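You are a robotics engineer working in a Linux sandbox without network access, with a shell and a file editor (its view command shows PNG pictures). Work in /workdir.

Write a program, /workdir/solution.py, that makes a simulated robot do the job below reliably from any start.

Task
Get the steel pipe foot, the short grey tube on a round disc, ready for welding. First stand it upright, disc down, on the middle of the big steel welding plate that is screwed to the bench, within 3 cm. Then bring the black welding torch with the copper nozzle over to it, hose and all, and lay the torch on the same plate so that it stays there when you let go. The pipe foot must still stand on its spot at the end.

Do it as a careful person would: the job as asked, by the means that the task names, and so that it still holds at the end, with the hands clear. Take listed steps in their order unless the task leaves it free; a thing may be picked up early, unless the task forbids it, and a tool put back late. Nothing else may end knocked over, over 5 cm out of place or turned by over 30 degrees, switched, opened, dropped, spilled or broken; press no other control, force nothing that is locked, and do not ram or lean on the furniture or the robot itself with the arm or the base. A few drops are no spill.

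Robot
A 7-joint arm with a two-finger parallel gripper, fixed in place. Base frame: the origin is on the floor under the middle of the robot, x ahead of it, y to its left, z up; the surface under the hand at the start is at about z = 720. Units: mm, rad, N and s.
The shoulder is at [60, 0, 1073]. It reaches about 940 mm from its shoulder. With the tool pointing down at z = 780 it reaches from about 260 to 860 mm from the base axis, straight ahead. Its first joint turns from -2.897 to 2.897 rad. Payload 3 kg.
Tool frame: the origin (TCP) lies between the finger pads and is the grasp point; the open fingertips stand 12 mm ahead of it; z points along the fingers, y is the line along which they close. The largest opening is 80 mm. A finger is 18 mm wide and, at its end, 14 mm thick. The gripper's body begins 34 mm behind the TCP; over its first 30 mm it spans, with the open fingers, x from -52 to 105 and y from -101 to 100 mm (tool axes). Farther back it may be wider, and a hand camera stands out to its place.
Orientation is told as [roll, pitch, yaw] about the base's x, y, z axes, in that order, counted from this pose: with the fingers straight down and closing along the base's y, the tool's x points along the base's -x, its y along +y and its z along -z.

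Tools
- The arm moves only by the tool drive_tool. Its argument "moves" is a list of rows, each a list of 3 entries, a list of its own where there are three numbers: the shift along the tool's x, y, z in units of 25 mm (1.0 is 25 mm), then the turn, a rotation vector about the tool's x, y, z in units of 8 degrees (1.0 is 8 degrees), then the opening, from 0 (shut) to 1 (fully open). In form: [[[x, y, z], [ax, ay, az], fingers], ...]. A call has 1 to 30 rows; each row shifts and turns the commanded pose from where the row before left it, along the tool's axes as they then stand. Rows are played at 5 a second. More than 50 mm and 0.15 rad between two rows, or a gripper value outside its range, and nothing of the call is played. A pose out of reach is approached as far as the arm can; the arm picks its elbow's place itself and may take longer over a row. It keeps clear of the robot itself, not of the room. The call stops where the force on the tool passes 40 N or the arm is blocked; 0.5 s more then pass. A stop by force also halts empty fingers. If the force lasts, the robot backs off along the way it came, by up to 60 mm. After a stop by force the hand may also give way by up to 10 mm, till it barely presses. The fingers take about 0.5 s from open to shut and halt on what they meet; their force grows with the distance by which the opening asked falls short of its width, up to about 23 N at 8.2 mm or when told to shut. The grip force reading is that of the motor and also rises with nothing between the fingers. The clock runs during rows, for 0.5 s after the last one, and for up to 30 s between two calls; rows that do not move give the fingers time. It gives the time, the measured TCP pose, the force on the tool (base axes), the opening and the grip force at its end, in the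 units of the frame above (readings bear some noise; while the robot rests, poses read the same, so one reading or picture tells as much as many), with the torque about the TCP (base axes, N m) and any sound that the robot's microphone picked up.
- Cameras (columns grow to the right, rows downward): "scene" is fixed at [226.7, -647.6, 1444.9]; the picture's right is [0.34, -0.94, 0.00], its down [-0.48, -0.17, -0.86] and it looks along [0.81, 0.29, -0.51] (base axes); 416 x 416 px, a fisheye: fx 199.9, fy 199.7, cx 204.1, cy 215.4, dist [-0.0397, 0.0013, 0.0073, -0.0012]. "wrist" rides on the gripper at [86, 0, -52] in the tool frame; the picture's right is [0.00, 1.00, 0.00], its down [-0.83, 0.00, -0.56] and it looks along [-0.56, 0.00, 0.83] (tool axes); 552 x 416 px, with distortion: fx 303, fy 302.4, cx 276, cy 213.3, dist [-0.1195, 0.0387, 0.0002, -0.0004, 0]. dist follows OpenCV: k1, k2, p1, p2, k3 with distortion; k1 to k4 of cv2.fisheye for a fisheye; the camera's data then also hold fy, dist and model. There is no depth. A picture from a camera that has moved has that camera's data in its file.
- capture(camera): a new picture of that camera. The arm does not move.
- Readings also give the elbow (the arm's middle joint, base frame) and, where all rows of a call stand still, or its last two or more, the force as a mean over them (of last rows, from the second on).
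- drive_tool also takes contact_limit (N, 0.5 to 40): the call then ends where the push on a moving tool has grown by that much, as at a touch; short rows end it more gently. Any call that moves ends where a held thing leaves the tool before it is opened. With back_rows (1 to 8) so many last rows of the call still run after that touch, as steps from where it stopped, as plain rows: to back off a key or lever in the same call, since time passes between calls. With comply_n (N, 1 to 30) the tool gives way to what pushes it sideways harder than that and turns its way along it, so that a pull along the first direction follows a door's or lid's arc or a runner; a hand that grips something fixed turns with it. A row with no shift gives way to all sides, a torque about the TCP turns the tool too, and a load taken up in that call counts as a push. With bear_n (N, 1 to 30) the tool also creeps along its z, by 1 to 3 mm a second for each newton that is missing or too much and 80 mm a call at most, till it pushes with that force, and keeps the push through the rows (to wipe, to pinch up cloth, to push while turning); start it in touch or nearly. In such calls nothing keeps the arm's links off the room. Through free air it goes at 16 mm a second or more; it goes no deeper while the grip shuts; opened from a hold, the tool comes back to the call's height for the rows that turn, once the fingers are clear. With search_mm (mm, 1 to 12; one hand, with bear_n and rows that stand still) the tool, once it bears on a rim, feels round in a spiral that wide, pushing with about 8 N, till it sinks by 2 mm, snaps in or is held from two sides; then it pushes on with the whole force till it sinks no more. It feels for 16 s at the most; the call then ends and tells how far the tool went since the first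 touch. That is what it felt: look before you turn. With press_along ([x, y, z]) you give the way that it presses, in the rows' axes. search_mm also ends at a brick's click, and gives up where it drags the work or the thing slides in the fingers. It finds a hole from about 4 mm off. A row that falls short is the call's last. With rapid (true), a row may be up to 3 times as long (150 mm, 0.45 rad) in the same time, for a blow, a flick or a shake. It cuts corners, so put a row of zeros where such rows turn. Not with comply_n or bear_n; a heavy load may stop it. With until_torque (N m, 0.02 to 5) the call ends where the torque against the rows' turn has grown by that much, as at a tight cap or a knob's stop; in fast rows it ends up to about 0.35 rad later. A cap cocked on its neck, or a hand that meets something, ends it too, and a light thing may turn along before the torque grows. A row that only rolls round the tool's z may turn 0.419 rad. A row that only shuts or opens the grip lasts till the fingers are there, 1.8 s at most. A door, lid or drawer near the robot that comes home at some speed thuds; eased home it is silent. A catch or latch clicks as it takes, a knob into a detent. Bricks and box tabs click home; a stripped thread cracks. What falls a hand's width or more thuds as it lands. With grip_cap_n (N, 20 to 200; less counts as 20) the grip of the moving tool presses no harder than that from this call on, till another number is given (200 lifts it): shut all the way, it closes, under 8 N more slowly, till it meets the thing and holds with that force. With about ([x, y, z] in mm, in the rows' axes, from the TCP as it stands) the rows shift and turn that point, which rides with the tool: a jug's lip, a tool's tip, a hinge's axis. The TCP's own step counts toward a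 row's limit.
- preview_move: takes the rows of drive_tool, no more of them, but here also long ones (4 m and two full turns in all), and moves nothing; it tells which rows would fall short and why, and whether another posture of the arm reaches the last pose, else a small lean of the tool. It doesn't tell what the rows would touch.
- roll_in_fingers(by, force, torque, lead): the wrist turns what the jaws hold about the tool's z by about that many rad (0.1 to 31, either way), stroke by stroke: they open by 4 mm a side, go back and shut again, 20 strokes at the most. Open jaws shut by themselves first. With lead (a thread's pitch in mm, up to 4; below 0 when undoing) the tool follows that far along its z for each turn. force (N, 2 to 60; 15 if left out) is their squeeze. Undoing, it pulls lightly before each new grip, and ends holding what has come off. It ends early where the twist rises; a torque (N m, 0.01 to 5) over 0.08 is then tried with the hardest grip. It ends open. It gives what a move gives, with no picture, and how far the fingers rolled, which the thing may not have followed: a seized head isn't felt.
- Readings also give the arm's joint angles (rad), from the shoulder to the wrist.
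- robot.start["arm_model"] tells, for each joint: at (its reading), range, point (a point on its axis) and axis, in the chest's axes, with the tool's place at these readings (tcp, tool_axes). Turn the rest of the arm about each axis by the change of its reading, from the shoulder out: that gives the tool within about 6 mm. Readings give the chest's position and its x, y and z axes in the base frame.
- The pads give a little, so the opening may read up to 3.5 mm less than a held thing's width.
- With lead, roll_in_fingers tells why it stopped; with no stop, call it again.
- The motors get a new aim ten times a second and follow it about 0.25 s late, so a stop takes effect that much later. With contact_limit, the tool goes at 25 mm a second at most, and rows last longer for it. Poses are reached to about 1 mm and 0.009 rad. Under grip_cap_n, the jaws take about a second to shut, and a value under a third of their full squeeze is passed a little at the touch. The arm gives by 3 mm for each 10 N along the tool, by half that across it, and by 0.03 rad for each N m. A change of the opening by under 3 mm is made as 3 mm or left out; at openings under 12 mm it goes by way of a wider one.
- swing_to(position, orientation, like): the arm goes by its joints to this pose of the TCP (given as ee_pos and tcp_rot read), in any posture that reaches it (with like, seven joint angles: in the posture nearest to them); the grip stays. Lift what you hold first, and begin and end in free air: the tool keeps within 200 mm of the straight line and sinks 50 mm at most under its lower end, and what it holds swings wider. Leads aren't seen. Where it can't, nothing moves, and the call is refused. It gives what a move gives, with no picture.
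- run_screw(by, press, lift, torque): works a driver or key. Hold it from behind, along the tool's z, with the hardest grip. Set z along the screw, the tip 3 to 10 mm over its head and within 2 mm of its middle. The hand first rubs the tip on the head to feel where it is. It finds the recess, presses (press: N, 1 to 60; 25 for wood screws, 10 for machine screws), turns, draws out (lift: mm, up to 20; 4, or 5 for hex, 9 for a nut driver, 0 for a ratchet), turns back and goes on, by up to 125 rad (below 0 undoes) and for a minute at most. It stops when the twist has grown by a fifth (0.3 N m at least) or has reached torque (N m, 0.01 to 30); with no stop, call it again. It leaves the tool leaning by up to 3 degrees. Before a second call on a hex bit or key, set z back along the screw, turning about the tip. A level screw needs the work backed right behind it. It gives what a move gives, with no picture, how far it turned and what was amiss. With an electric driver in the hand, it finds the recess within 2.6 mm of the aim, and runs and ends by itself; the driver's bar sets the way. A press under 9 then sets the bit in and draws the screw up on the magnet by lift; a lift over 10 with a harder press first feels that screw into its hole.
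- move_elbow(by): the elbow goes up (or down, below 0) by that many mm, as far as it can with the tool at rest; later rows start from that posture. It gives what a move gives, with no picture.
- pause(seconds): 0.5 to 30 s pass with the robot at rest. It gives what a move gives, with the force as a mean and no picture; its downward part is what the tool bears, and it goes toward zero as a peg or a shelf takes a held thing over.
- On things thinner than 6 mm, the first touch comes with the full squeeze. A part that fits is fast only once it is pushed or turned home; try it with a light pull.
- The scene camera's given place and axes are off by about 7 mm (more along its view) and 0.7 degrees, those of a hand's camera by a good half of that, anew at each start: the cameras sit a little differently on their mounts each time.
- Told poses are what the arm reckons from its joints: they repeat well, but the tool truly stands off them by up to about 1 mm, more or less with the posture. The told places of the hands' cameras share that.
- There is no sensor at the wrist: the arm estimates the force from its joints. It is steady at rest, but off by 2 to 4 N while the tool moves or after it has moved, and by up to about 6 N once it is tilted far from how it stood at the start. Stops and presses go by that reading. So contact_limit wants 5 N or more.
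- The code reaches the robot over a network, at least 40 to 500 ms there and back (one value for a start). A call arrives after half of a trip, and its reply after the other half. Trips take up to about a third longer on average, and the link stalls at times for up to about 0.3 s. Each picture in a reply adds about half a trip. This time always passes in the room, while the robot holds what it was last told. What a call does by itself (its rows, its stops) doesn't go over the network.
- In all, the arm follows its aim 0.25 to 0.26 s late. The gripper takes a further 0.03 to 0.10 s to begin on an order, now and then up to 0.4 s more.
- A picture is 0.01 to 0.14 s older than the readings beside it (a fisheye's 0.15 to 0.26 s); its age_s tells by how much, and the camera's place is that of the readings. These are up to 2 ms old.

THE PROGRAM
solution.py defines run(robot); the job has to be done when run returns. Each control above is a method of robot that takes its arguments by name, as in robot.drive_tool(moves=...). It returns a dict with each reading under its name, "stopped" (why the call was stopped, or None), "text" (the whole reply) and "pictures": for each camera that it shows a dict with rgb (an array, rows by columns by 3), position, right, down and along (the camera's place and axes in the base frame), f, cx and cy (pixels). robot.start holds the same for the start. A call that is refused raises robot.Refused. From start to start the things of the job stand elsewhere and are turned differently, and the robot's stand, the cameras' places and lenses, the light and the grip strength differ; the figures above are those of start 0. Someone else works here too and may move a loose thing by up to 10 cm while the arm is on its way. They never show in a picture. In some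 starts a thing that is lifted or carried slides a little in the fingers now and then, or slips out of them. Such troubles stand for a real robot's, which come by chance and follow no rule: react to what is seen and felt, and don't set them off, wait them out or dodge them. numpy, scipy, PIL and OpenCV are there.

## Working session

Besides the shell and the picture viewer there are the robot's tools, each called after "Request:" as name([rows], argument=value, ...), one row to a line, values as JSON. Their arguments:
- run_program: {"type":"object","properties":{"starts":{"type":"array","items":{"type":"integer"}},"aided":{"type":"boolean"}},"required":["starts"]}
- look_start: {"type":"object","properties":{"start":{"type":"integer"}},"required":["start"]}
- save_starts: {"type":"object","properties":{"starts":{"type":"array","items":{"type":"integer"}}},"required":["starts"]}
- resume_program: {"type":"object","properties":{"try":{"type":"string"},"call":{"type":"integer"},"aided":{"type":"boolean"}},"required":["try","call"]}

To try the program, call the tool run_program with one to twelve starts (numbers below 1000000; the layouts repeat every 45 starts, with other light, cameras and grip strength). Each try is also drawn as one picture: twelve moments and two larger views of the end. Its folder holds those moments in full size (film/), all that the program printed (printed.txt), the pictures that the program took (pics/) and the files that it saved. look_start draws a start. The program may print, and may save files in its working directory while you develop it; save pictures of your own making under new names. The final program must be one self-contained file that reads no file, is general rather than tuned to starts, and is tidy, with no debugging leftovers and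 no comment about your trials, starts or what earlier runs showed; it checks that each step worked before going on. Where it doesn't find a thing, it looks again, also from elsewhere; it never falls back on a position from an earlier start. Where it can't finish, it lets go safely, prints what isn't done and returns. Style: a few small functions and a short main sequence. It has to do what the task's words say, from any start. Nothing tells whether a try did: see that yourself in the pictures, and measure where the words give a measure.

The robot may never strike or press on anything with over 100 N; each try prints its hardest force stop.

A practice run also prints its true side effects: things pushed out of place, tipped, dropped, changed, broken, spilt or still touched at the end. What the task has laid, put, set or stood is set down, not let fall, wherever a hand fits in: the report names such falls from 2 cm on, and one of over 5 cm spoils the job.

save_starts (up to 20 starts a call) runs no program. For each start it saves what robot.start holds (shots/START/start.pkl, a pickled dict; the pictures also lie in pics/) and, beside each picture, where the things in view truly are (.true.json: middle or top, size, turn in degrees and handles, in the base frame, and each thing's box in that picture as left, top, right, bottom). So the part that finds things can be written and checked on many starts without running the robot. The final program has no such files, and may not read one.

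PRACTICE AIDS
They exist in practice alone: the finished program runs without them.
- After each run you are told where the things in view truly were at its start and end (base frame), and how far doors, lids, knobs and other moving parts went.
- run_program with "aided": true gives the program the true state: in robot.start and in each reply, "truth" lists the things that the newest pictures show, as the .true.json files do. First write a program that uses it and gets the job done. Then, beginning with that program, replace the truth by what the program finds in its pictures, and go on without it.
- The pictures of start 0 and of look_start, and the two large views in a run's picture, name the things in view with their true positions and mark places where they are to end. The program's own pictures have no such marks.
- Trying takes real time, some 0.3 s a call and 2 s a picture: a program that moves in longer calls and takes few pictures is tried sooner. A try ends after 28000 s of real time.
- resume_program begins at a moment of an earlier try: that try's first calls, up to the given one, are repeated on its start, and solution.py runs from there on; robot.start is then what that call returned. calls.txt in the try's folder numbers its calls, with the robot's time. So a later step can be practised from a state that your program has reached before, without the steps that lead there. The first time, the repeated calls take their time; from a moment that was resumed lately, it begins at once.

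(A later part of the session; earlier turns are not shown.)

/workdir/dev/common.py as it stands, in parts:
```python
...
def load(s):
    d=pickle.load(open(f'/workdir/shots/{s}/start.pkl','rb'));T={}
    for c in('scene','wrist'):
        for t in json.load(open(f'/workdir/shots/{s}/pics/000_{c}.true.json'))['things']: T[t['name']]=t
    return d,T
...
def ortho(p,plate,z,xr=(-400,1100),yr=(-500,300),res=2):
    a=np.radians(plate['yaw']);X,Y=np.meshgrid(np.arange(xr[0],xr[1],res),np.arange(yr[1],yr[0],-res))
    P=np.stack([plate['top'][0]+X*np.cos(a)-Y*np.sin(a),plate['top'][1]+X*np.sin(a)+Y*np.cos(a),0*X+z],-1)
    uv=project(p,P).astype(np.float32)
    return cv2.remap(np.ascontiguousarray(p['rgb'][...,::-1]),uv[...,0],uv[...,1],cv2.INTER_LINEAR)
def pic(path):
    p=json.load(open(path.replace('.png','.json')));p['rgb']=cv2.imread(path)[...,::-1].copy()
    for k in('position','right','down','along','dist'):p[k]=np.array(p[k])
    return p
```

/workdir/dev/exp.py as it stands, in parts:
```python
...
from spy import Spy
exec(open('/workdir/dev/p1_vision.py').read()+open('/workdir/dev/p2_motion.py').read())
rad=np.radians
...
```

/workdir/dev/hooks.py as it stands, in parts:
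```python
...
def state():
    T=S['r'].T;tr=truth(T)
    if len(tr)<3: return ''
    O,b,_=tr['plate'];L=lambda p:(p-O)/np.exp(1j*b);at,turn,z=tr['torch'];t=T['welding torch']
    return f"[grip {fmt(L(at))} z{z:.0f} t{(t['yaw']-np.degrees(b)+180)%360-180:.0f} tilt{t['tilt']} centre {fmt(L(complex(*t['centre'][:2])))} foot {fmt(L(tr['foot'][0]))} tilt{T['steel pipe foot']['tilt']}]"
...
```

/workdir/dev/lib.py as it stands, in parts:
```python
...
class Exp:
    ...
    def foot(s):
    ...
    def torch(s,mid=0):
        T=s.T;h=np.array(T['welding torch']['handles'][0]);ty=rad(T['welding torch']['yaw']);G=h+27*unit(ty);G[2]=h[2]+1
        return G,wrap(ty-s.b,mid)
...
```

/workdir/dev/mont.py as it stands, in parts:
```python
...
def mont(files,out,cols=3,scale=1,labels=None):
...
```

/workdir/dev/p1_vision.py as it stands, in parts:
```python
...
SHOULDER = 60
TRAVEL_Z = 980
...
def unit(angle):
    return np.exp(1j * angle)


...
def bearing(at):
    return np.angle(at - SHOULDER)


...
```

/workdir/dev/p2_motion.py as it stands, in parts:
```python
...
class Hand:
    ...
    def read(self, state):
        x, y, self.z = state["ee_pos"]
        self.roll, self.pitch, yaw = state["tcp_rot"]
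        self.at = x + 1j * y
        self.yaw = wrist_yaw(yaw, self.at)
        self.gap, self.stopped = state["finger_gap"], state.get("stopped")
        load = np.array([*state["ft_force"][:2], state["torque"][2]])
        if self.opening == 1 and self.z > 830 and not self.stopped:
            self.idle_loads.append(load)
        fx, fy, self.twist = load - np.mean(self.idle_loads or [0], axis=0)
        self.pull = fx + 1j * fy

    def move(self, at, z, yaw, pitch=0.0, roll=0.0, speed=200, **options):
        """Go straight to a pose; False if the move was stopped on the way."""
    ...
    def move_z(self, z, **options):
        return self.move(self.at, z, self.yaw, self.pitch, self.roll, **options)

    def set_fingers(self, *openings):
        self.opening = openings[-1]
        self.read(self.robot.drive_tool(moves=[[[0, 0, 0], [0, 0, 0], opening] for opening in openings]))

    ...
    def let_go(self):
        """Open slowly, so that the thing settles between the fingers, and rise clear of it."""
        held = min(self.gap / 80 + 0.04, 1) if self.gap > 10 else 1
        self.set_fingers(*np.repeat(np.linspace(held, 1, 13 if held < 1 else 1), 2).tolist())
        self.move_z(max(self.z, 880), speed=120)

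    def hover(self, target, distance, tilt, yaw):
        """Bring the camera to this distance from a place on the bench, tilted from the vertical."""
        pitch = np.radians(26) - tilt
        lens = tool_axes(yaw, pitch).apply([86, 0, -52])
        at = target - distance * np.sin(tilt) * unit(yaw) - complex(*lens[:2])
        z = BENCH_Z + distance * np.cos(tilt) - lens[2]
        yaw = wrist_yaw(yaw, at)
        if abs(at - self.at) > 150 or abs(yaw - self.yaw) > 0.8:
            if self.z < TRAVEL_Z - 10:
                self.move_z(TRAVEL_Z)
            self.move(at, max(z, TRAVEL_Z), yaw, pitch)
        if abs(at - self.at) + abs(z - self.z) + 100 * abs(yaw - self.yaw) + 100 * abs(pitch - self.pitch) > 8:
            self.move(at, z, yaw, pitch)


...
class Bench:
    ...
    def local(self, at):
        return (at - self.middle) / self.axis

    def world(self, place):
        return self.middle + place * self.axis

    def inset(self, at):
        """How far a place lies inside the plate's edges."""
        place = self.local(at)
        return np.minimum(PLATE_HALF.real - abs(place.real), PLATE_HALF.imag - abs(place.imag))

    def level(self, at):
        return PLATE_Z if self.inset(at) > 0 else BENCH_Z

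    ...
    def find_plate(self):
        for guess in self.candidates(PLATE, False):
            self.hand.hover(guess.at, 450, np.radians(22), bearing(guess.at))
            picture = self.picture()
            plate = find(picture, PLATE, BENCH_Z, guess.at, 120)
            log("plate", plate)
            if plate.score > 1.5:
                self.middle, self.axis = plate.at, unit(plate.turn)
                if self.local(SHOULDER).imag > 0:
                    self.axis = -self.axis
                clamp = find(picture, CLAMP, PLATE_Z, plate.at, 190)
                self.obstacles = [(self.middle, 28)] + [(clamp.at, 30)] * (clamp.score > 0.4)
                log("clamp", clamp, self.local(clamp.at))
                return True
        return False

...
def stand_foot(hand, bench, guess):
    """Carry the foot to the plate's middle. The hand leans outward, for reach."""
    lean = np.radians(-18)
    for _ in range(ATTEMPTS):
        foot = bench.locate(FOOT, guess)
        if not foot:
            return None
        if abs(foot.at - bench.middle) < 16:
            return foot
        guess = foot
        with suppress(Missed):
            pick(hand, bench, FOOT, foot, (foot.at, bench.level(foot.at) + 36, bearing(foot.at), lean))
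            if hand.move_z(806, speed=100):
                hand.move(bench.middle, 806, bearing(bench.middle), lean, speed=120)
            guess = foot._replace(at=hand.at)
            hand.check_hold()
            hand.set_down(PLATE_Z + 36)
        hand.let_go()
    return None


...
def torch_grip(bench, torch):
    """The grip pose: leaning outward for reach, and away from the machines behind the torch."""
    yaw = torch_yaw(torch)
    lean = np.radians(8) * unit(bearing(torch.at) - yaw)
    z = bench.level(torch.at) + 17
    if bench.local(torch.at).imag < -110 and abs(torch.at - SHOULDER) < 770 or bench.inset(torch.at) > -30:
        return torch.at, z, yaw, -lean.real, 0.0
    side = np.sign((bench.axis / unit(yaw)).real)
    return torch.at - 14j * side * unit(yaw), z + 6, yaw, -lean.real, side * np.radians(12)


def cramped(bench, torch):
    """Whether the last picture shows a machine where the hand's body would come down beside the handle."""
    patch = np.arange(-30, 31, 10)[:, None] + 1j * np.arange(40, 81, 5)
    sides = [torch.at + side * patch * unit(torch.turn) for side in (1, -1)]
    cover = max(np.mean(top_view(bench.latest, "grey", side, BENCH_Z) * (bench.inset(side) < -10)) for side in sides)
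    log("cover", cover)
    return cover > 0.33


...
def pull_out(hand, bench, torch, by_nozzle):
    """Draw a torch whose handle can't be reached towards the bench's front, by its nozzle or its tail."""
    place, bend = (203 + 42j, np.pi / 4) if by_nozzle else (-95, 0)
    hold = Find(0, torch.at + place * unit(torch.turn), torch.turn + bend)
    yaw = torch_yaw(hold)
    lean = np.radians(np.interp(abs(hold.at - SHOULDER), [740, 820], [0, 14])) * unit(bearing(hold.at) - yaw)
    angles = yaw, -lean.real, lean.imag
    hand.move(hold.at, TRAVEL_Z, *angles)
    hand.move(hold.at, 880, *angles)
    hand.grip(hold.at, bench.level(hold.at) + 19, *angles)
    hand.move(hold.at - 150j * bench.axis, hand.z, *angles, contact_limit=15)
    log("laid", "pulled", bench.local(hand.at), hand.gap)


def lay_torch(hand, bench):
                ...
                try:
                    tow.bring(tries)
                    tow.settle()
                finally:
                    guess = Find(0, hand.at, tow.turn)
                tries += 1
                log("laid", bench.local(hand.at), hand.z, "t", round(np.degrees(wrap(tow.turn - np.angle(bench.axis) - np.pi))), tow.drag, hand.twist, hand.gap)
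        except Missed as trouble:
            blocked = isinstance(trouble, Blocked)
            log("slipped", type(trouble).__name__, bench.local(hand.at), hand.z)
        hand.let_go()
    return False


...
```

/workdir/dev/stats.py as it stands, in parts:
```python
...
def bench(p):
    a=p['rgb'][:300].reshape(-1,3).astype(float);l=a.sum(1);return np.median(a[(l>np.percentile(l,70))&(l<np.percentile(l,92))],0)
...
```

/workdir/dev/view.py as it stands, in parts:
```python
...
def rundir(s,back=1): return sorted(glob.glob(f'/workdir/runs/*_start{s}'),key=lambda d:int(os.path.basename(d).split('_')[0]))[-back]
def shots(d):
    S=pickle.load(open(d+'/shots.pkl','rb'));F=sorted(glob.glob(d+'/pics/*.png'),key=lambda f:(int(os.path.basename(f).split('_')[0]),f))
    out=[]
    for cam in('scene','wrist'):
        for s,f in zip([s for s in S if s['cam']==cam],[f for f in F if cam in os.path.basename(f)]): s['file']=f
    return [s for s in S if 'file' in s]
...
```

```bash
cd /workdir/dev; n=$(grep -n "RESULT margin" ../runs/026_start42/log.txt | sed -n 4p | cut -d: -f1); ./lg 42 $n $((n+36)) | grep -v "DETAIL\|glance\|cover" | sed 's/ M \[[^]]*\]//;s/ q7 [^ ]*//;s/ F \[6[56].*//' | cut -c1-140; ls ../runs/026_start42/film; python3 - <<'EOF'
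from view import *
S=[s for s in shots(rundir(42)) if s['cam']=='wrist']
print([(i,s['last']['ee_pos'][2] if s['last'] else 0) for i,s in enumerate(S)])
EOF
```

```text
RESULT margin -494 [grip (600,-222) z720 t103 tilt0 centre (646,-289) foot (-2,4) tilt0]
178s   [422,-266,887] [0,-5,15] F [-1.4,-0.6,0.1] g 80 el 1386   | T [412,-276,735] 13 0
183s   [431,-265,792] [0,-5,15] F [-1.2,-0.1,3.1] g 80 el 1340   | T [413,-284,735] 7 0
188s   [436,-264,736] [0,-5,15] F [0.4,0.5,-2.1] g 80 el 1301   | T [414,-280,740] 3 21
191s   [436,-263,736] [0,-5,15] F [-0.7,0.8,-1.8] g 35.8 el 1301   | T [409,-270,739] 14 8
194s   [436,-264,790] [-1,-5,15] F [-0.6,0.9,-7.6] g 33.9 el 1337   | T [409,-272,790] 15 11
195s   [418,-244,790] [0,-5,12] F [0.5,-0.4,-8.3] g 33.9 el 1345   | T [390,-250,789] 12 11
197s   [417,-184,797] [0,-5,11] F [0.2,0.5,-6.1] g 33.9 el 1358   | T [390,-189,794] 11 14
198s   [417,-125,804] [0,-5,12] F [-2.7,0.7,-7.9] g 33.9 el 1368   | T [390,-131,799] 12 16
200s   [417,-65,809] [-1,-6,9] F [-0.3,-1.8,-4.6] g 0 el 1374 row 3: the held thing left the tool; the commanded pose is   | T [339,-78,747]
RESULT slipped Missed (396,-244) 809 [grip (395,-297) z732 t119 tilt12 centre (456,-349) foot (-2,4) tilt0]
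202s   [417,-65,809] [-1,-6,10] F [-0.7,-1.6,-4.7] g 80 el 1373   | T [339,-77,747] 29 12
204s   [416,-65,879] [-1,-6,9] F [-0.9,-1.8,-6.3] g 80 el 1396   | T [333,-28,776] 21 32
205s   [328,-63,971] [0,18,9] F [-1.0,-2.5,-7.0] g 80 el 1376   | T [306,3,815] 27 49
208s   [255,13,971] [0,18,32] F [0.4,-2.8,-9.2] g 80 el 1326   | T [248,108,801] 62 61
210s   [246,27,971] [0,18,38] F [0.7,-3.3,-7.7] g 80 el 1285   | T [240,121,802] 69 60
RESULT margin -284 [grip (185,-413) z787 t160 tilt60 centre (235,-403) foot (-2,4) tilt0]
213s   [296,248,979] [0,-1,67] F [1.6,-8.9,-9.9] g 80 el 1372   | T [206,325,827] 87 69
214s   [297,245,881] [0,0,66] F [-0.2,-5.9,-7.3] g 80 el 1395   | T [205,298,724] 90 64
221s   [296,244,800] [0,0,66] F [1.2,-3.9,-7.1] g 80 el 1375   | T [210,292,645] 95 63
226s   [297,244,741] [0,0,66] F [1.5,-5.9,-5.7] g 80 el 1332   | T [239,291,582] 102 59
227s   [297,244,741] [0,0,66] F [1.5,-5.0,-5.7] g 0 el 1332   | T [237,291,582] 101 60
234s   [148,254,745] [1,-1,66] F [5.1,-8.7,-8.3] g 0 el 1328   | T [102,304,589] 107 59
RESULT laid pulled (78,-513) 0.00 [grip (0,-566) z574 t-163 tilt59 centre (36,-526) foot (-2,4) tilt0]
236s   [148,257,746] [2,-2,67] F [2.7,-8.2,-8.0] g 80 el 1324   | T [104,304,594] 108 59
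238s   [147,252,796] [1,-1,66] F [3.4,-9.3,-9.1] g 80 el 1383   | T [102,300,643] 106 58
239s   [147,251,798] [1,-1,66] F [3.3,-9.1,-9.5] g 80 el 1385   | T [101,301,645] 106 58
00_0s.png
01_19s.png
02_37s.png
03_56s.png
04_77s.png
05_97s.png
06_120s.png
07_146s.png
08_176s.png
09_210s.png
10_248s.png
11_286s.png
[(0, 0), (1, 1210.4), (2, 1209.5), (3, 1211.7), (4, 1075.0), (5, 901.4), (6, 811.0), (7, 902.0), (8, 901.4), (9, 810.4), (10, 901.6), (11, 811.0), (12, 901.6), (13, 970.6), (14, 798.1), (15, 971.5), (16, 797.7), (17, 970.7), (18, 971.2), (19, 971.2), (20, 792.3), (21, 970.7), (22, 970.7), (23, 971.0), (24, 801.9), (25, 802.6), (26, 802.8), (27, 802.9), (28, 802.9), (29, 803.1), (30, 803.4), (31, 803.4), (32, 803.7), (33, 804.6), (34, 804.6), (35, 804.5), (36, 804.4)]
```

```bash
cd /workdir/dev; python3 - <<'EOF'
from view import *
S=[s for s in shots(rundir(42)) if s['cam']=='wrist']
f=cv2.imread(rundir(42)+'/film/08_176s.png');print(f.shape)
mont([S[3]['file'],S[13]['file'],S[16]['file'],S[18]['file'],S[19]['file'],S[20]['file']],'t.png',3,.8,['3','13','16','18','19','20'])
EOF
```

```text
(400, 640, 3)
```

View /workdir/dev/t.png

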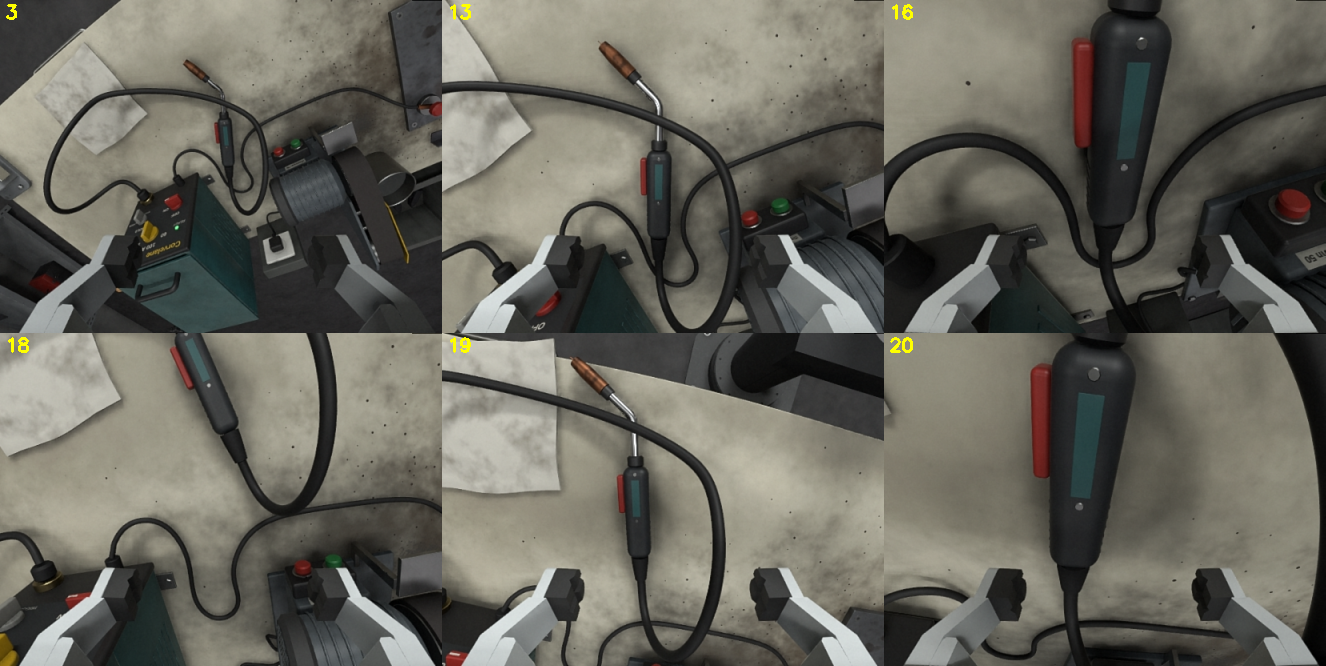

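```bash
cd /workdir/dev; cat > se.py <<'EOF'
from view import *
ims=[];L=[]
for s in sys.argv[1:]:
    S=[x for x in shots(rundir(s)) if x['cam']=='wrist'];P=dict([x for x in S if 'welding plate' in x['truth']][-1]['truth']['welding plate']);a=np.radians(P['yaw'])
    P['top']=np.array(P['top'])+10*np.array([np.cos(a)-np.sin(a),np.sin(a)+np.cos(a),0])
    for x in (S[3],S[-1]): ims.append(ortho(pic(x['file']),P,724,(100,1200),(-500,150),2.6));L.append(s)
mont(ims,'t.png',2 if len(ims)<5 else 4,1 if len(ims)<5 else .8,L)
EOF
python3 se.py 2 4 38 5
```

```text
(no output)
```

View /workdir/dev/t.png

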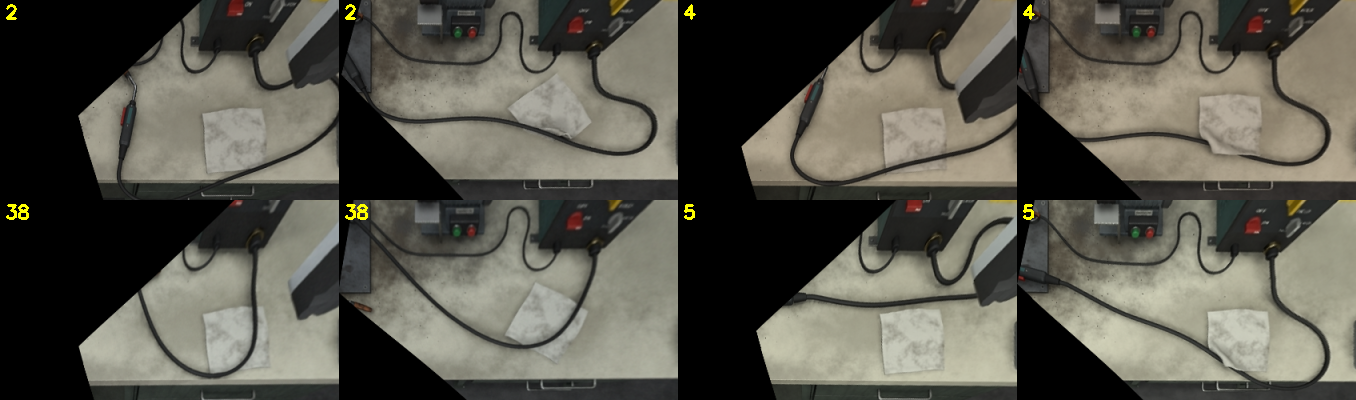

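```bash
cd /workdir/dev; python3 - <<'EOF'
s=open('p2_motion.py').read()
def rep(a,b):
    global s
    assert s.count(a)==1,(a,s.count(a)); s=s.replace(a,b)
rep('''        load = np.array([*state["ft_force"][:2], state["torque"][2]])''','''        load = np.array([*state["ft_force"], state["torque"][2]])''')
rep('''        fx, fy, self.twist = load - np.mean(self.idle_loads or [0], axis=0)
        self.pull = fx + 1j * fy''','''        fx, fy, fz, self.twist = load - np.median(self.idle_loads or [0], axis=0)
        self.pull, self.burden = fx + 1j * fy, -fz''')
rep('''        self.move_z(max(self.z, 880), speed=120)
''','''        for z in (810, 880):
            self.move_z(max(self.z, z), speed=120)
            if self.burden > 3:
                self.shed_hose()

    def shed_hose(self):
        """The hose hangs on the hand's camera: dip the camera and back it out from under."""
        log("laid", "shed", self.burden)
        self.move(self.at + 120 * unit(self.yaw), self.z, self.yaw, -0.35, contact_limit=12)
        log("laid", "shed", self.burden)
''')
rep("    side = np.sign((bench.axis / unit(yaw)).real)\n    return torch.at - 14j","    side = np.clip(2 * (bench.axis / unit(yaw)).real, -1, 1)\n    return torch.at - 14j")
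rep("z + 6, yaw, -lean.real, side","z + 6 * abs(side), yaw, -lean.real, side")
open('p2_motion.py','w').write(s)
EOF
./build; cat variant.py; cat > variant.py <<'EOF'
def apply(G,start):
    import hooks
    r=hooks.S['r']
    if r.start['clock']>1: G['Hand'](r).let_go()
EOF
grep -n "200\.\|199\." ../runs/026_start42/calls.txt | cut -c1-100
```

```text
def apply(G,start): pass
90:90 200.4 s drive_tool
```

Request:
resume_program(try="026_start42", call=90, aided=true)

```text
start 42: the program ran to its end; ended at 584 s after 288 calls; force stops 9, the hardest at 48 N; side effects: torch was dropped, not set down; welding torch was let fall 11 cm into its place; picture: runs/027_start42/film.png
truly, at the start (base frame, mm): steel pipe foot middle [455.0, 262.0, 747.0], turned -39.0 degrees; welding plate top [650.0, 340.0, 732.0], turned -90.0 degrees; welding torch middle [546.0, -304.0, 735.0], turned -25.0 degrees; pliers middle [652.0, 577.0, 728.0], turned 5.0 degrees
truly, at the end (base frame, mm): steel pipe foot middle [664.0, 332.0, 759.0], turned -49.0 degrees; welding torch middle [720.0, 44.0, 777.0], turned 85.0 degrees
truly, parts that move: drive wheel turns from 0 (shut) to 360 (open) degrees: 0 at the start, 0 to 0 on the way, 0 at the end; bench scale tare button slides from 0 (shut) to 2 (open) mm: -0 at the start, -0 to -0 on the way, -0 at the end; torch trigger slides from 0 (shut) to 5 (open) mm: -0 at the start, -0 to -0 on the way, -0 at the end; welder power switch turns from 0 (shut) to 90 (open) degrees: 90 at the start, 89.6 to 90 on the way, 90 at the end; bench grinder stop button slides from 0 (shut) to 5 (open) mm: -0 at the start, -0 to -0 on the way, -0 at the end; bench grinder start button slides from 0 (shut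) to 5 (open) mm: -0 at the start, -0 to -0 on the way, -0 at the end; spool lid turns from 0 (shut) to 100 (open) degrees: -0 at the start, -0 to -0 on the way, -0 at the end; upper bench drawer slides from 0 (shut) to 360 (open) mm: 0 at the start, 0 to 0 on the way, 0 at the end
Not done: the pipe foot is not on the plate's middle, and the torch was not brought.
```

```bash
cd /workdir/dev; ./lg 42 1 12 | sed 's/ M \[[^]]*\]//;s/ q7 [^ ]*//;s/ F \[6[56].*//' | cut -c1-140; ./res 42
```

```text
200s  start [417,-65,809] [0,-6,9] F [-0.3,-1.8,-4.6] g 0 el 1374 row 3: the held thing left the tool; the commanded pose is   | T [339,-78,
202s   [417,-65,809] [-1,-6,10] F [-0.7,-1.6,-4.7] g 80 el 1373   | T [339,-77,747] 29 12
203s   [417,-66,810] [-1,-6,10] F [-0.7,-1.1,-4.2] g 80 el 1374   | T [338,-77,748] 29 12
RESULT laid shed 4.2 [grip (394,-298) z733 t119 tilt12 centre (456,-349) foot (-2,4) tilt0]
209s   [536,-46,810] [0,-20,9] F [-2.4,-1.1,-2.8] g 80 el 1338   | T [416,-54,744] 15 6
RESULT laid shed 2.8 [grip (377,-218) z729 t105 tilt6 centre (426,-284) foot (-2,4) tilt0]
210s   [535,-46,880] [0,-20,9] F [0.6,-1.7,-6.8] g 80 el 1377   | T [442,-49,789] 23 18
212s   [493,-55,1044] [-1,-20,10] F [0.8,-3.1,-7.3] g 80 el 1393   | T [468,-2,892] 39 53
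215s   [340,327,1212] [2,-1,51] F [2.8,-13.8,-13.4] g 80 el 1392   | T [309,424,1158] 134 83
216s   [339,330,1209] [0,1,50] F [1.6,-14.3,-15.7] g 80 el 1393   | T [305,408,1150] 105 76
219s   [477,77,1221] [-2,2,9] F [0.0,-0.7,-9.0] g 80 el 1396   | T [508,151,1159] 74 73
220s   [486,74,1211] [0,1,10] F [0.3,-1.3,-7.3] g 80 el 1397   | T [519,154,1151] 75 76
== 42: laid shed 4.2 [grip (394,-298) t119 tilt12 centre (456,-349)];laid shed 2.8 [grip (377,-218) z729 t105 tilt6 centre (426,-284)];END [grip (203,56) z748 t175 tilt68 centre (286,60)];rag (-34,-25) a8; el1001
```

```bash
cd /workdir/dev; ls ../runs/027_start42/film ../runs/027_start42/pics | head -24 | tr '\n' ' '; cat > variant.py <<'EOF'
def apply(G,start):
    import hooks,numpy as np
    r=hooks.S['r']
    if r.start['clock']>1:
        h=G['Hand'](r);h.idle_loads=[np.zeros(4)]*99;h.set_fingers(1.)
        def shot(t): r.tag=t;r.capture(camera='scene');r.capture(camera='wrist')
        shot('a');h.move(h.at+60*G['unit'](h.yaw),h.z,h.yaw,-.35);shot('b');h.move(h.at,h.z+40,h.yaw,-.9);shot('c');h.move(h.at+60*G['unit'](h.yaw),h.z,h.yaw,-.9);shot('d');h.move_z(950);shot('e')
        G['RAG']=False;G['Bench'].find_plate=lambda s:False
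EOF
```

```text
../runs/027_start42/film: 00_0s.png 01_24s.png 02_48s.png 03_84s.png 04_110s.png 05_146s.png 06_188s.png 07_234s.png 08_290s.png 09_390s.png 10_482s.png 11_584s.png  ../runs/027_start42/pics: 126_wrist.json 126_wrist.png 129_wrist.json 129_wrist.png 132_wrist.json 132_wrist.png 135_wrist.json 135_wrist.png 136_wrist.json 
```

Request:
resume_program(try="026_start42", call=90, aided=true)

```text
start 42: the program ran to its end; ended at 212 s after 15 calls; force stops 0; side effects: torch hose is still touched; picture: runs/028_start42/film.png
truly, at the start (base frame, mm): steel pipe foot middle [455.0, 262.0, 747.0], turned -39.0 degrees; welding plate top [650.0, 340.0, 732.0], turned -90.0 degrees; welding torch middle [546.0, -304.0, 735.0], turned -25.0 degrees; pliers middle [652.0, 577.0, 728.0], turned 5.0 degrees
truly, at the end (base frame, mm): steel pipe foot middle [664.0, 332.0, 759.0], turned -49.0 degrees; welding plate top [650.0, 340.0, 732.0], turned -90.0 degrees; welding torch middle [415.0, -111.0, 800.0], turned 32.0 degrees; torch trigger middle [425.0, -95.0, 810.0], slid to -0.0 (shut 0.0, open 5.0); drive wheel middle [750.0, -65.0, 850.0], turned to 0.0 degrees (shut 0.0, open 360.0); bench grinder start button middle [672.0, -149.0, 765.0], slid to -0.0 (shut 0.0, open 5.0); bench grinder stop button middle [672.0, -193.0, 765.0], slid to -0.0 (shut 0.0, open 5.0); earth lead middle [655.0, -202.0, 728.0]; torch hose middle [421.0, -330.0, 899.0]; earth magnet middle [748.0, 174.0, 755.0], turned -115.0 degrees; quench pot middle [885.0, 25.0, 773.0], turned -90.0 degrees; welder power switch middle [629.0, -456.0, 841.0], turned to 90.0 degrees (shut 0.0, open 90.0)
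truly, parts that move: torch trigger slides from 0 (shut) to 5 (open) mm: -0 at the start, -0 to -0 on the way, -0 at the end; bench grinder start button slides from 0 (shut) to 5 (open) mm: -0 at the start, -0 to -0 on the way, -0 at the end; bench grinder stop button slides from 0 (shut) to 5 (open) mm: -0 at the start, -0 to -0 on the way, -0 at the end; drive wheel turns from 0 (shut) to 360 (open) degrees: 0 at the start, 0 to 0 on the way, 0 at the end; welder power switch turns from 0 (shut) to 90 (open) degrees: 90 at the start, 90 to 90 on the way, 90 at the end
Not done: the welding plate was not found; foot and torch are untouched.
```

```bash
cd /workdir/dev; ./lg 42 1 22 | grep -v capture | sed 's/ M \[[^]]*\]//;s/ q7 [^ ]*//;s/ F \[6[56].*//' | cut -c1-140; python3 - <<'EOF'
from view import *
F=sorted(glob.glob(rundir(42)+'/pics/*scene.png'))[-5:];print(len(F))
mont([cv2.resize(np.clip(cv2.imread(f)[200:400,150:380]*1.4,0,255).astype(np.uint8),None,fx=2,fy=2,interpolation=cv2.INTER_CUBIC) for f in F[:5]],'t.png',3,1,list('abcde'))
EOF
```

```text
200s  start [417,-65,809] [0,-6,9] F [-0.3,-1.8,-4.6] g 0 el 1374 row 3: the held thing left the tool; the commanded pose is   | T [339,-78,
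202s   [417,-65,809] [-1,-6,10] F [-0.7,-1.6,-4.7] g 80 el 1373   | T [339,-77,747] 29 12
204s a  [477,-56,808] [0,-20,9] F [-0.6,-3.8,-4.8] g 80 el 1352   | T [350,-75,744] 26 10
207s b  [477,-56,848] [-1,-52,10] F [-1.7,-0.7,-4.3] g 80 el 1381   | T [331,-61,755] 24 18
208s c  [535,-45,848] [0,-51,10] F [-4.2,-1.8,-3.8] g 79.9 el 1366   | T [369,-9,761] 9 19
211s d  [536,-46,950] [0,-51,10] F [0.8,-2.8,-4.6] g 80 el 1394   | T [407,-15,827] 12 28
RESULT END [grip (379,-201) z808 t122 tilt30 centre (441,-245) foot (-2,4) tilt0]
5
```

View /workdir/dev/t.png

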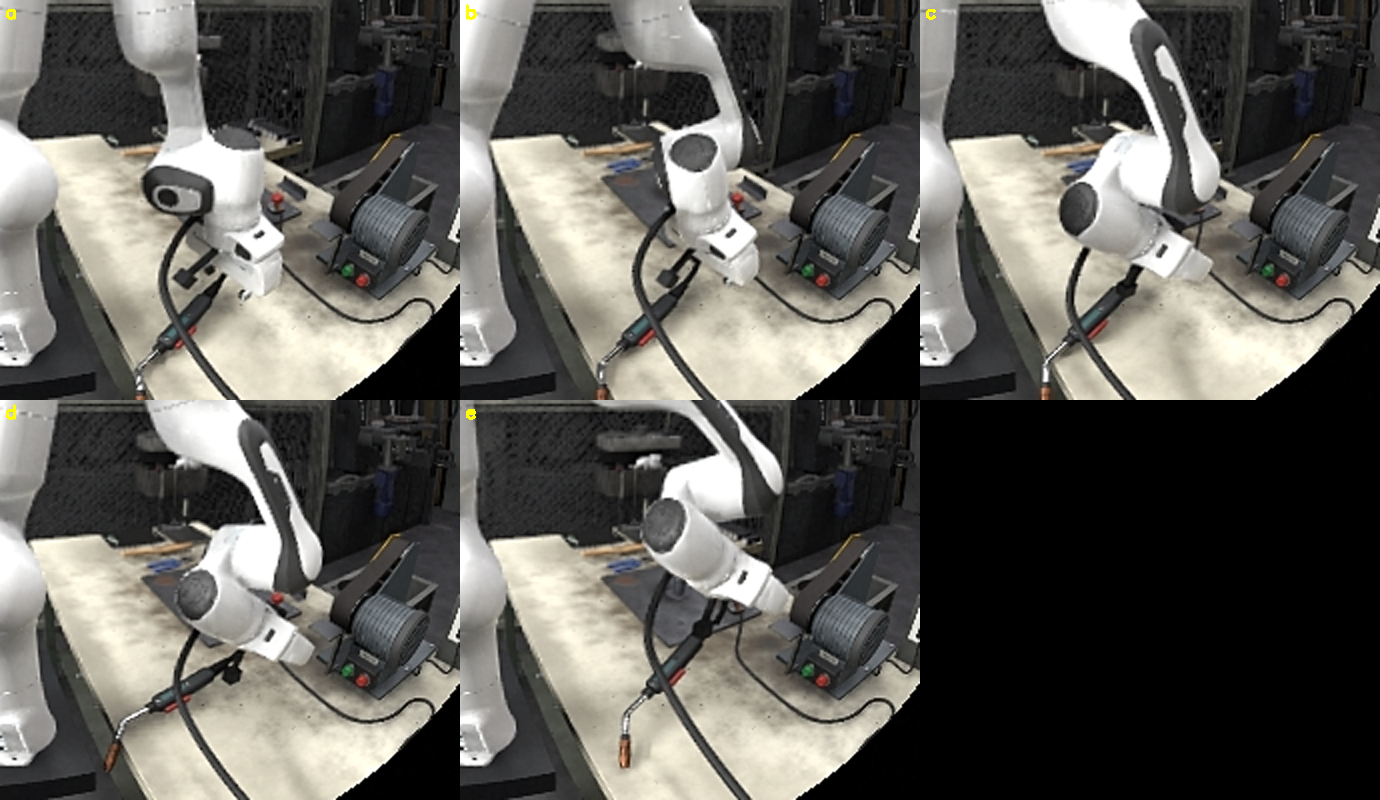

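```bash
cd /workdir/dev; grep -o "^20[0-9]s.*M \[[^]]*\]" ../runs/028_start42/log.txt | uniq | head -3; grep -o "^\(188\|191\|194\|202\|204\)s.*M \[[^]]*\]" ../runs/026_start42/log.txt; cat > variant.py <<'EOF'
def apply(G,start):
    import hooks,numpy as np
    r=hooks.S['r'];unit=G['unit']
    if r.start['clock']>1:
        h=G['Hand'](r);h.idle_loads=[np.zeros(4)]*99;h.set_fingers(1.)
        def shot(t): r.tag=t;r.capture(camera='scene')
        side=1j*unit(h.yaw);a=h.at
        shot('a');h.move(a-50*side,h.z,h.yaw,0,-.35);shot('b');h.move(a-100*side,h.z,h.yaw,0,-.7);shot('c');h.move(a-150*side,h.z,h.yaw,0,-.7);shot('d');h.move_z(950);shot('e')
        G['RAG']=False;G['Bench'].find_plate=lambda s:False
EOF
cat > sc.py <<'EOF'
from view import *
F=sorted(glob.glob(rundir(42)+'/pics/*scene.png'))[-5:]
mont([cv2.resize(np.clip(cv2.imread(f)[220:400,180:380]*1.4,0,255).astype(np.uint8),None,fx=1.3,fy=1.3,interpolation=cv2.INTER_CUBIC) for f in F[:5]],'t.png',5,1,list('abcde'))
EOF
```

```text
200s  start [417, -65, 809] [0, -6, 9] F [-0.3, -1.8, -4.6] M [-0.04, -0.1, 0.01]
202s  drive_tool [417, -65, 809] [-1, -6, 10] F [-0.7, -1.6, -4.7] M [-0.04, -0.16, 0.02]
204s a drive_tool [477, -56, 808] [0, -20, 9] F [-0.6, -3.8, -4.8] M [0.21, -0.24, 0.12]
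188s  drive_tool [436, -264, 736] [0, -5, 15] F [0.4, 0.5, -2.1] M [-0.08, 0.07, -0.04]
191s  drive_tool [436, -263, 736] [0, -5, 15] F [-0.7, 0.8, -1.8] M [-0.22, -0.2, 0.03]
194s  drive_tool [436, -264, 790] [-1, -5, 15] F [-0.6, 0.9, -7.6] M [-0.09, -0.32, -0.13]
202s  drive_tool [417, -65, 809] [-1, -6, 10] F [-0.7, -1.6, -4.7] M [-0.04, -0.16, 0.02]
204s  drive_tool [416, -65, 879] [-1, -6, 9] F [-0.9, -1.8, -6.3] M [-0.11, -0.15, 0.05]
```

Request:
resume_program(try="026_start42", call=90, aided=true)

```text
start 42: the program ran to its end; ended at 211 s after 10 calls; force stops 0; side effects: welding torch was let fall 4 cm into its place; picture: runs/029_start42/film.png
truly, at the start (base frame, mm): steel pipe foot middle [455.0, 262.0, 747.0], turned -39.0 degrees; welding plate top [650.0, 340.0, 732.0], turned -90.0 degrees; welding torch middle [546.0, -304.0, 735.0], turned -25.0 degrees; pliers middle [652.0, 577.0, 728.0], turned 5.0 degrees
truly, at the end (base frame, mm): steel pipe foot middle [664.0, 332.0, 759.0], turned -49.0 degrees; welding plate top [650.0, 340.0, 732.0], turned -90.0 degrees; welding torch middle [314.0, -132.0, 735.0], turned 13.0 degrees; torch hose middle [401.0, -358.0, 796.0]; torch trigger middle [333.0, -119.0, 735.0], slid to -0.0 (shut 0.0, open 5.0); bench grinder stop button middle [672.0, -193.0, 765.0], slid to -0.0 (shut 0.0, open 5.0); bench grinder start button middle [672.0, -149.0, 765.0], slid to -0.0 (shut 0.0, open 5.0); earth lead middle [655.0, -202.0, 728.0]; welder power switch middle [629.0, -456.0, 841.0], turned to 90.0 degrees (shut 0.0, open 90.0); current dial middle [629.0, -515.0, 910.0], turned to 0.0 degrees (shut -60.0, open 60.0); white rag middle [329.0, -508.0, 723.0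], its own corners [[209.0, -428.0, 723.0], [248.0, -621.0, 723.0], [442.0, -585.0, 723.0], [404.0, -391.0, 724.0]], 100% lying open; trigger mode switch middle [628.0, -564.0, 841.0], turned to 0.0 degrees (shut 0.0, open 90.0)
truly, parts that move: torch trigger slides from 0 (shut) to 5 (open) mm: -0 at the start, -0 to -0 on the way, -0 at the end; bench grinder start button slides from 0 (shut) to 5 (open) mm: -0 at the start, -0 to -0 on the way, -0 at the end; bench grinder stop button slides from 0 (shut) to 5 (open) mm: -0 at the start, -0 to -0 on the way, -0 at the end; drive wheel turns from 0 (shut) to 360 (open) degrees: 0 at the start, 0 to 0 on the way, 0 at the end; welder power switch turns from 0 (shut) to 90 (open) degrees: 90 at the start, 90 to 90 on the way, 90 at the end; upper bench drawer slides from 0 (shut) to 360 (open) mm: 0 at the start, 0 to 0 on the way, 0 at the end; current dial turns from -60 (shut) to 60 (open) degrees: 0 at the start, 0 to 0 on the way, 0 at the end; trigger mode switch turns from 0 (shut) to 90 (open) degrees: 0 at the start, 0 to 0 on the way, 0 at the end
Not done: the welding plate was not found; foot and torch are untouched.
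```

```bash
cd /workdir/dev; ./lg 42 1 22 | grep -v capture | sed 's/ q7 [^ ]*//;s/ F \[6[56].*//' | cut -c1-140; python3 sc.py
```

```text
200s  start [417,-65,809] [0,-6,9] F [-0.3,-1.8,-4.6] M [-0.04,-0.1,0.01] g 0 el 1374 row 3: the held thing left the tool; the commanded pos
202s   [417,-65,809] [-1,-6,10] F [-0.7,-1.6,-4.7] M [-0.04,-0.16,0.02] g 80 el 1373   | T [339,-77,747] 29 12
204s a  [424,-115,808] [-20,0,9] F [0.4,-2.2,-3.0] M [-0.16,-0.05,0.0] g 80 el 1342   | T [344,-80,740] 25 7
205s b  [434,-164,809] [-40,0,9] F [-1.2,0.6,-1.9] M [-0.42,0.04,0.05] g 80 el 1262   | T [356,-93,735] 13 0
208s c  [442,-212,810] [-40,0,9] F [-1.0,-0.1,-1.1] M [-0.28,0.03,-0.08] g 80 el 1258   | T [356,-93,735] 13 0
210s d  [442,-213,951] [-40,0,9] F [0.0,-2.0,-1.0] M [-0.13,0.04,-0.01] g 80 el 1314   | T [356,-93,735] 13 0
RESULT END [grip (417,-278) z720 t103 tilt0 centre (462,-346) foot (-2,4) tilt0]
```

View /workdir/dev/t.png

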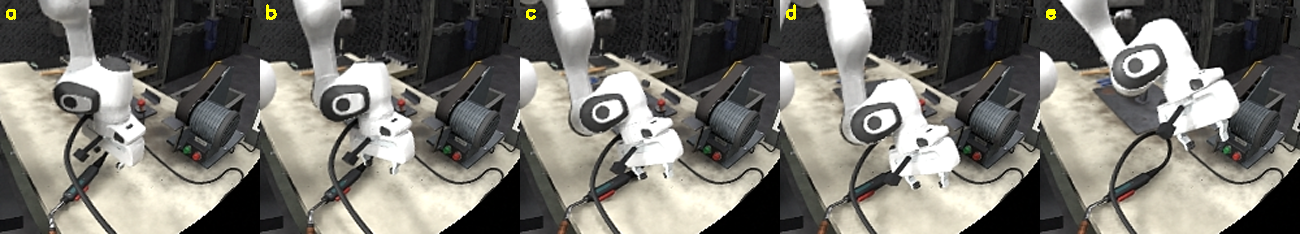

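```bash
cd /workdir/dev; python3 - <<'EOF'
import glob,re,numpy as np,pickle
V=[]
for f in glob.glob('/workdir/runs/02[0-6]_start*/log.txt'):
    L=[(m.group(1),float(m.group(2)),float(m.group(3))) for m in re.finditer(r'(\d+)s .*?drive_tool \[\S+ \S+ (\d+)\] \[.*?\] F \[\S+ \S+ (\S+)\] M .*? g (?:80|79\.\d) ',open(f).read())]
    if not L: continue
    med=np.median([l[2] for l in L if l[1]>830])
    for t,z,fz in L:
        if 872<z<883:
            V.append(fz-med)
            if fz-med<-2: print(f.split('/')[-2],t,z,round(fz-med,1))
print(len(V),np.percentile(V,[2,10,50,90,98]))
for s in(2,4,5):
    S=pickle.load(open(f'/workdir/runs/026_start{s}/shots.pkl','rb'));print(s,[(i,x['truth']['white rag']['centre']) for i,x in enumerate(S) if 'white rag' in x['seen']][:9], S[-1]['seen'])
EOF
```

```text
020_start14 342 880.0 -2.1
80 [-2.    -1.33  -0.325  0.65   1.721]
2 [(9, [841.0, -193.0, 723.0]), (10, [841.0, -193.0, 723.0])] ['steel pipe foot', 'welding torch']
4 [(13, [947.0, -158.0, 723.0])] ['steel pipe foot', 'welding plate', 'welding torch']
5 [] ['steel pipe foot', 'welding plate', 'welding torch']
```

```bash
cd /workdir/dev; python3 - <<'EOF'
from view import *
S=[x for x in shots(rundir(7)) if x['cam']=='wrist'];x=S[4];P=x['truth']['welding plate'];print(P)
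im=ortho(pic(x['file']),P,732,(-260,260),(-200,220),1)
cv2.drawMarker(im,(260,220),(0,255,0),0,20);cv2.rectangle(im,(260-190,220-160),(260+210,220+140),(0,255,255))
cv2.imwrite('t.png',im)
EOF
```

```text
{'name': 'welding plate', 'top': [502.0, 629.0, 732.0], 'size': [320.0, 240.0], 'yaw': -45.0}
```

View /workdir/dev/t.png

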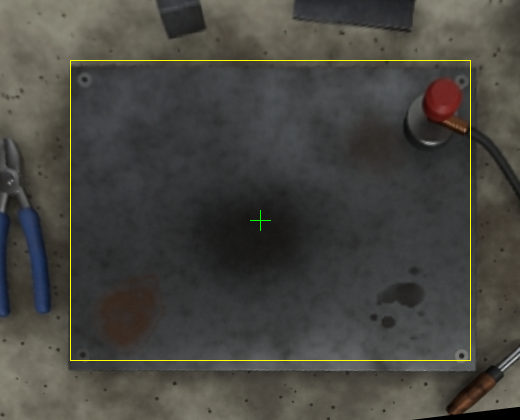

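```bash
cd /workdir/dev; echo "def apply(G,start): pass" > variant.py; python3 - <<'EOF'
s=open('p2_motion.py').read()
def rep(a,b):
    global s
    assert s.count(a)==1,(a,s.count(a)); s=s.replace(a,b)
a=s.index("        for z in (810, 880):");b=s.index("    def hover(")
s=s[:a]+'''        self.move_z(max(self.z, 880), speed=120)
        if self.burden > 3.5:
            self.shed_hose()

    def shed_hose(self):
        """The hose hangs on the gripper's body: dip one side, or else the other, and draw it out from under."""
        at, across = self.at, 1j * unit(self.yaw)
        first = np.copysign(1, (self.pull / across).real)
        for side in (first, -first):
            log("laid", "shed", self.burden, side)
            self.move(at + 120 * side * across, 850, self.yaw, 0, 0.7 * side, contact_limit=12)
            if self.burden < 3:
                break
        self.move_z(TRAVEL_Z)

'''+s[b:]
rep("self.obstacles = [(self.middle, 28)] + [(clamp.at, 30)] * (clamp.score > 0.4)","self.obstacles = [(clamp.at, 30)] * (clamp.score > 0.4)")
rep('''    lean = np.radians(-18)
''','''    spot, lean = bench.world(-6 - 6j), np.radians(-18)
''')
rep('''        if abs(foot.at - bench.middle) < 16:
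''','''        if abs(foot.at - spot) < 14:
            bench.obstacles.append((foot.at, 28))
''')
rep("hand.move(bench.middle, 806, bearing(bench.middle), lean, speed=120)","hand.move(spot, 806, bearing(spot), lean, speed=120)")
rep("    if bench.local(torch.at).imag < -110 and abs(torch.at - SHOULDER) < 770 or bench.inset(torch.at) > -30:","    if not bench.near_machines(torch.at):")
rep('''    def level(self, at):''','''    def near_machines(self, at):
        """Whether a place lies at the back of the bench, beside the plate, where the machines stand."""
        return self.local(at).imag > -110 and self.inset(at) < -30

    def level(self, at):''')
rep("    return cover > 0.33","    return cover > 0.33 and bench.near_machines(torch.at)")
rep("blocked = isinstance(trouble, Blocked)","blocked = isinstance(trouble, Blocked) and bench.near_machines(torch.at)")
rep("hold.at - 150j * bench.axis","hold.at - 120j * bench.axis")
open('p2_motion.py','w').write(s)
EOF
./build; grep -n "770" p2_motion.py
```

```text
(no output)
```

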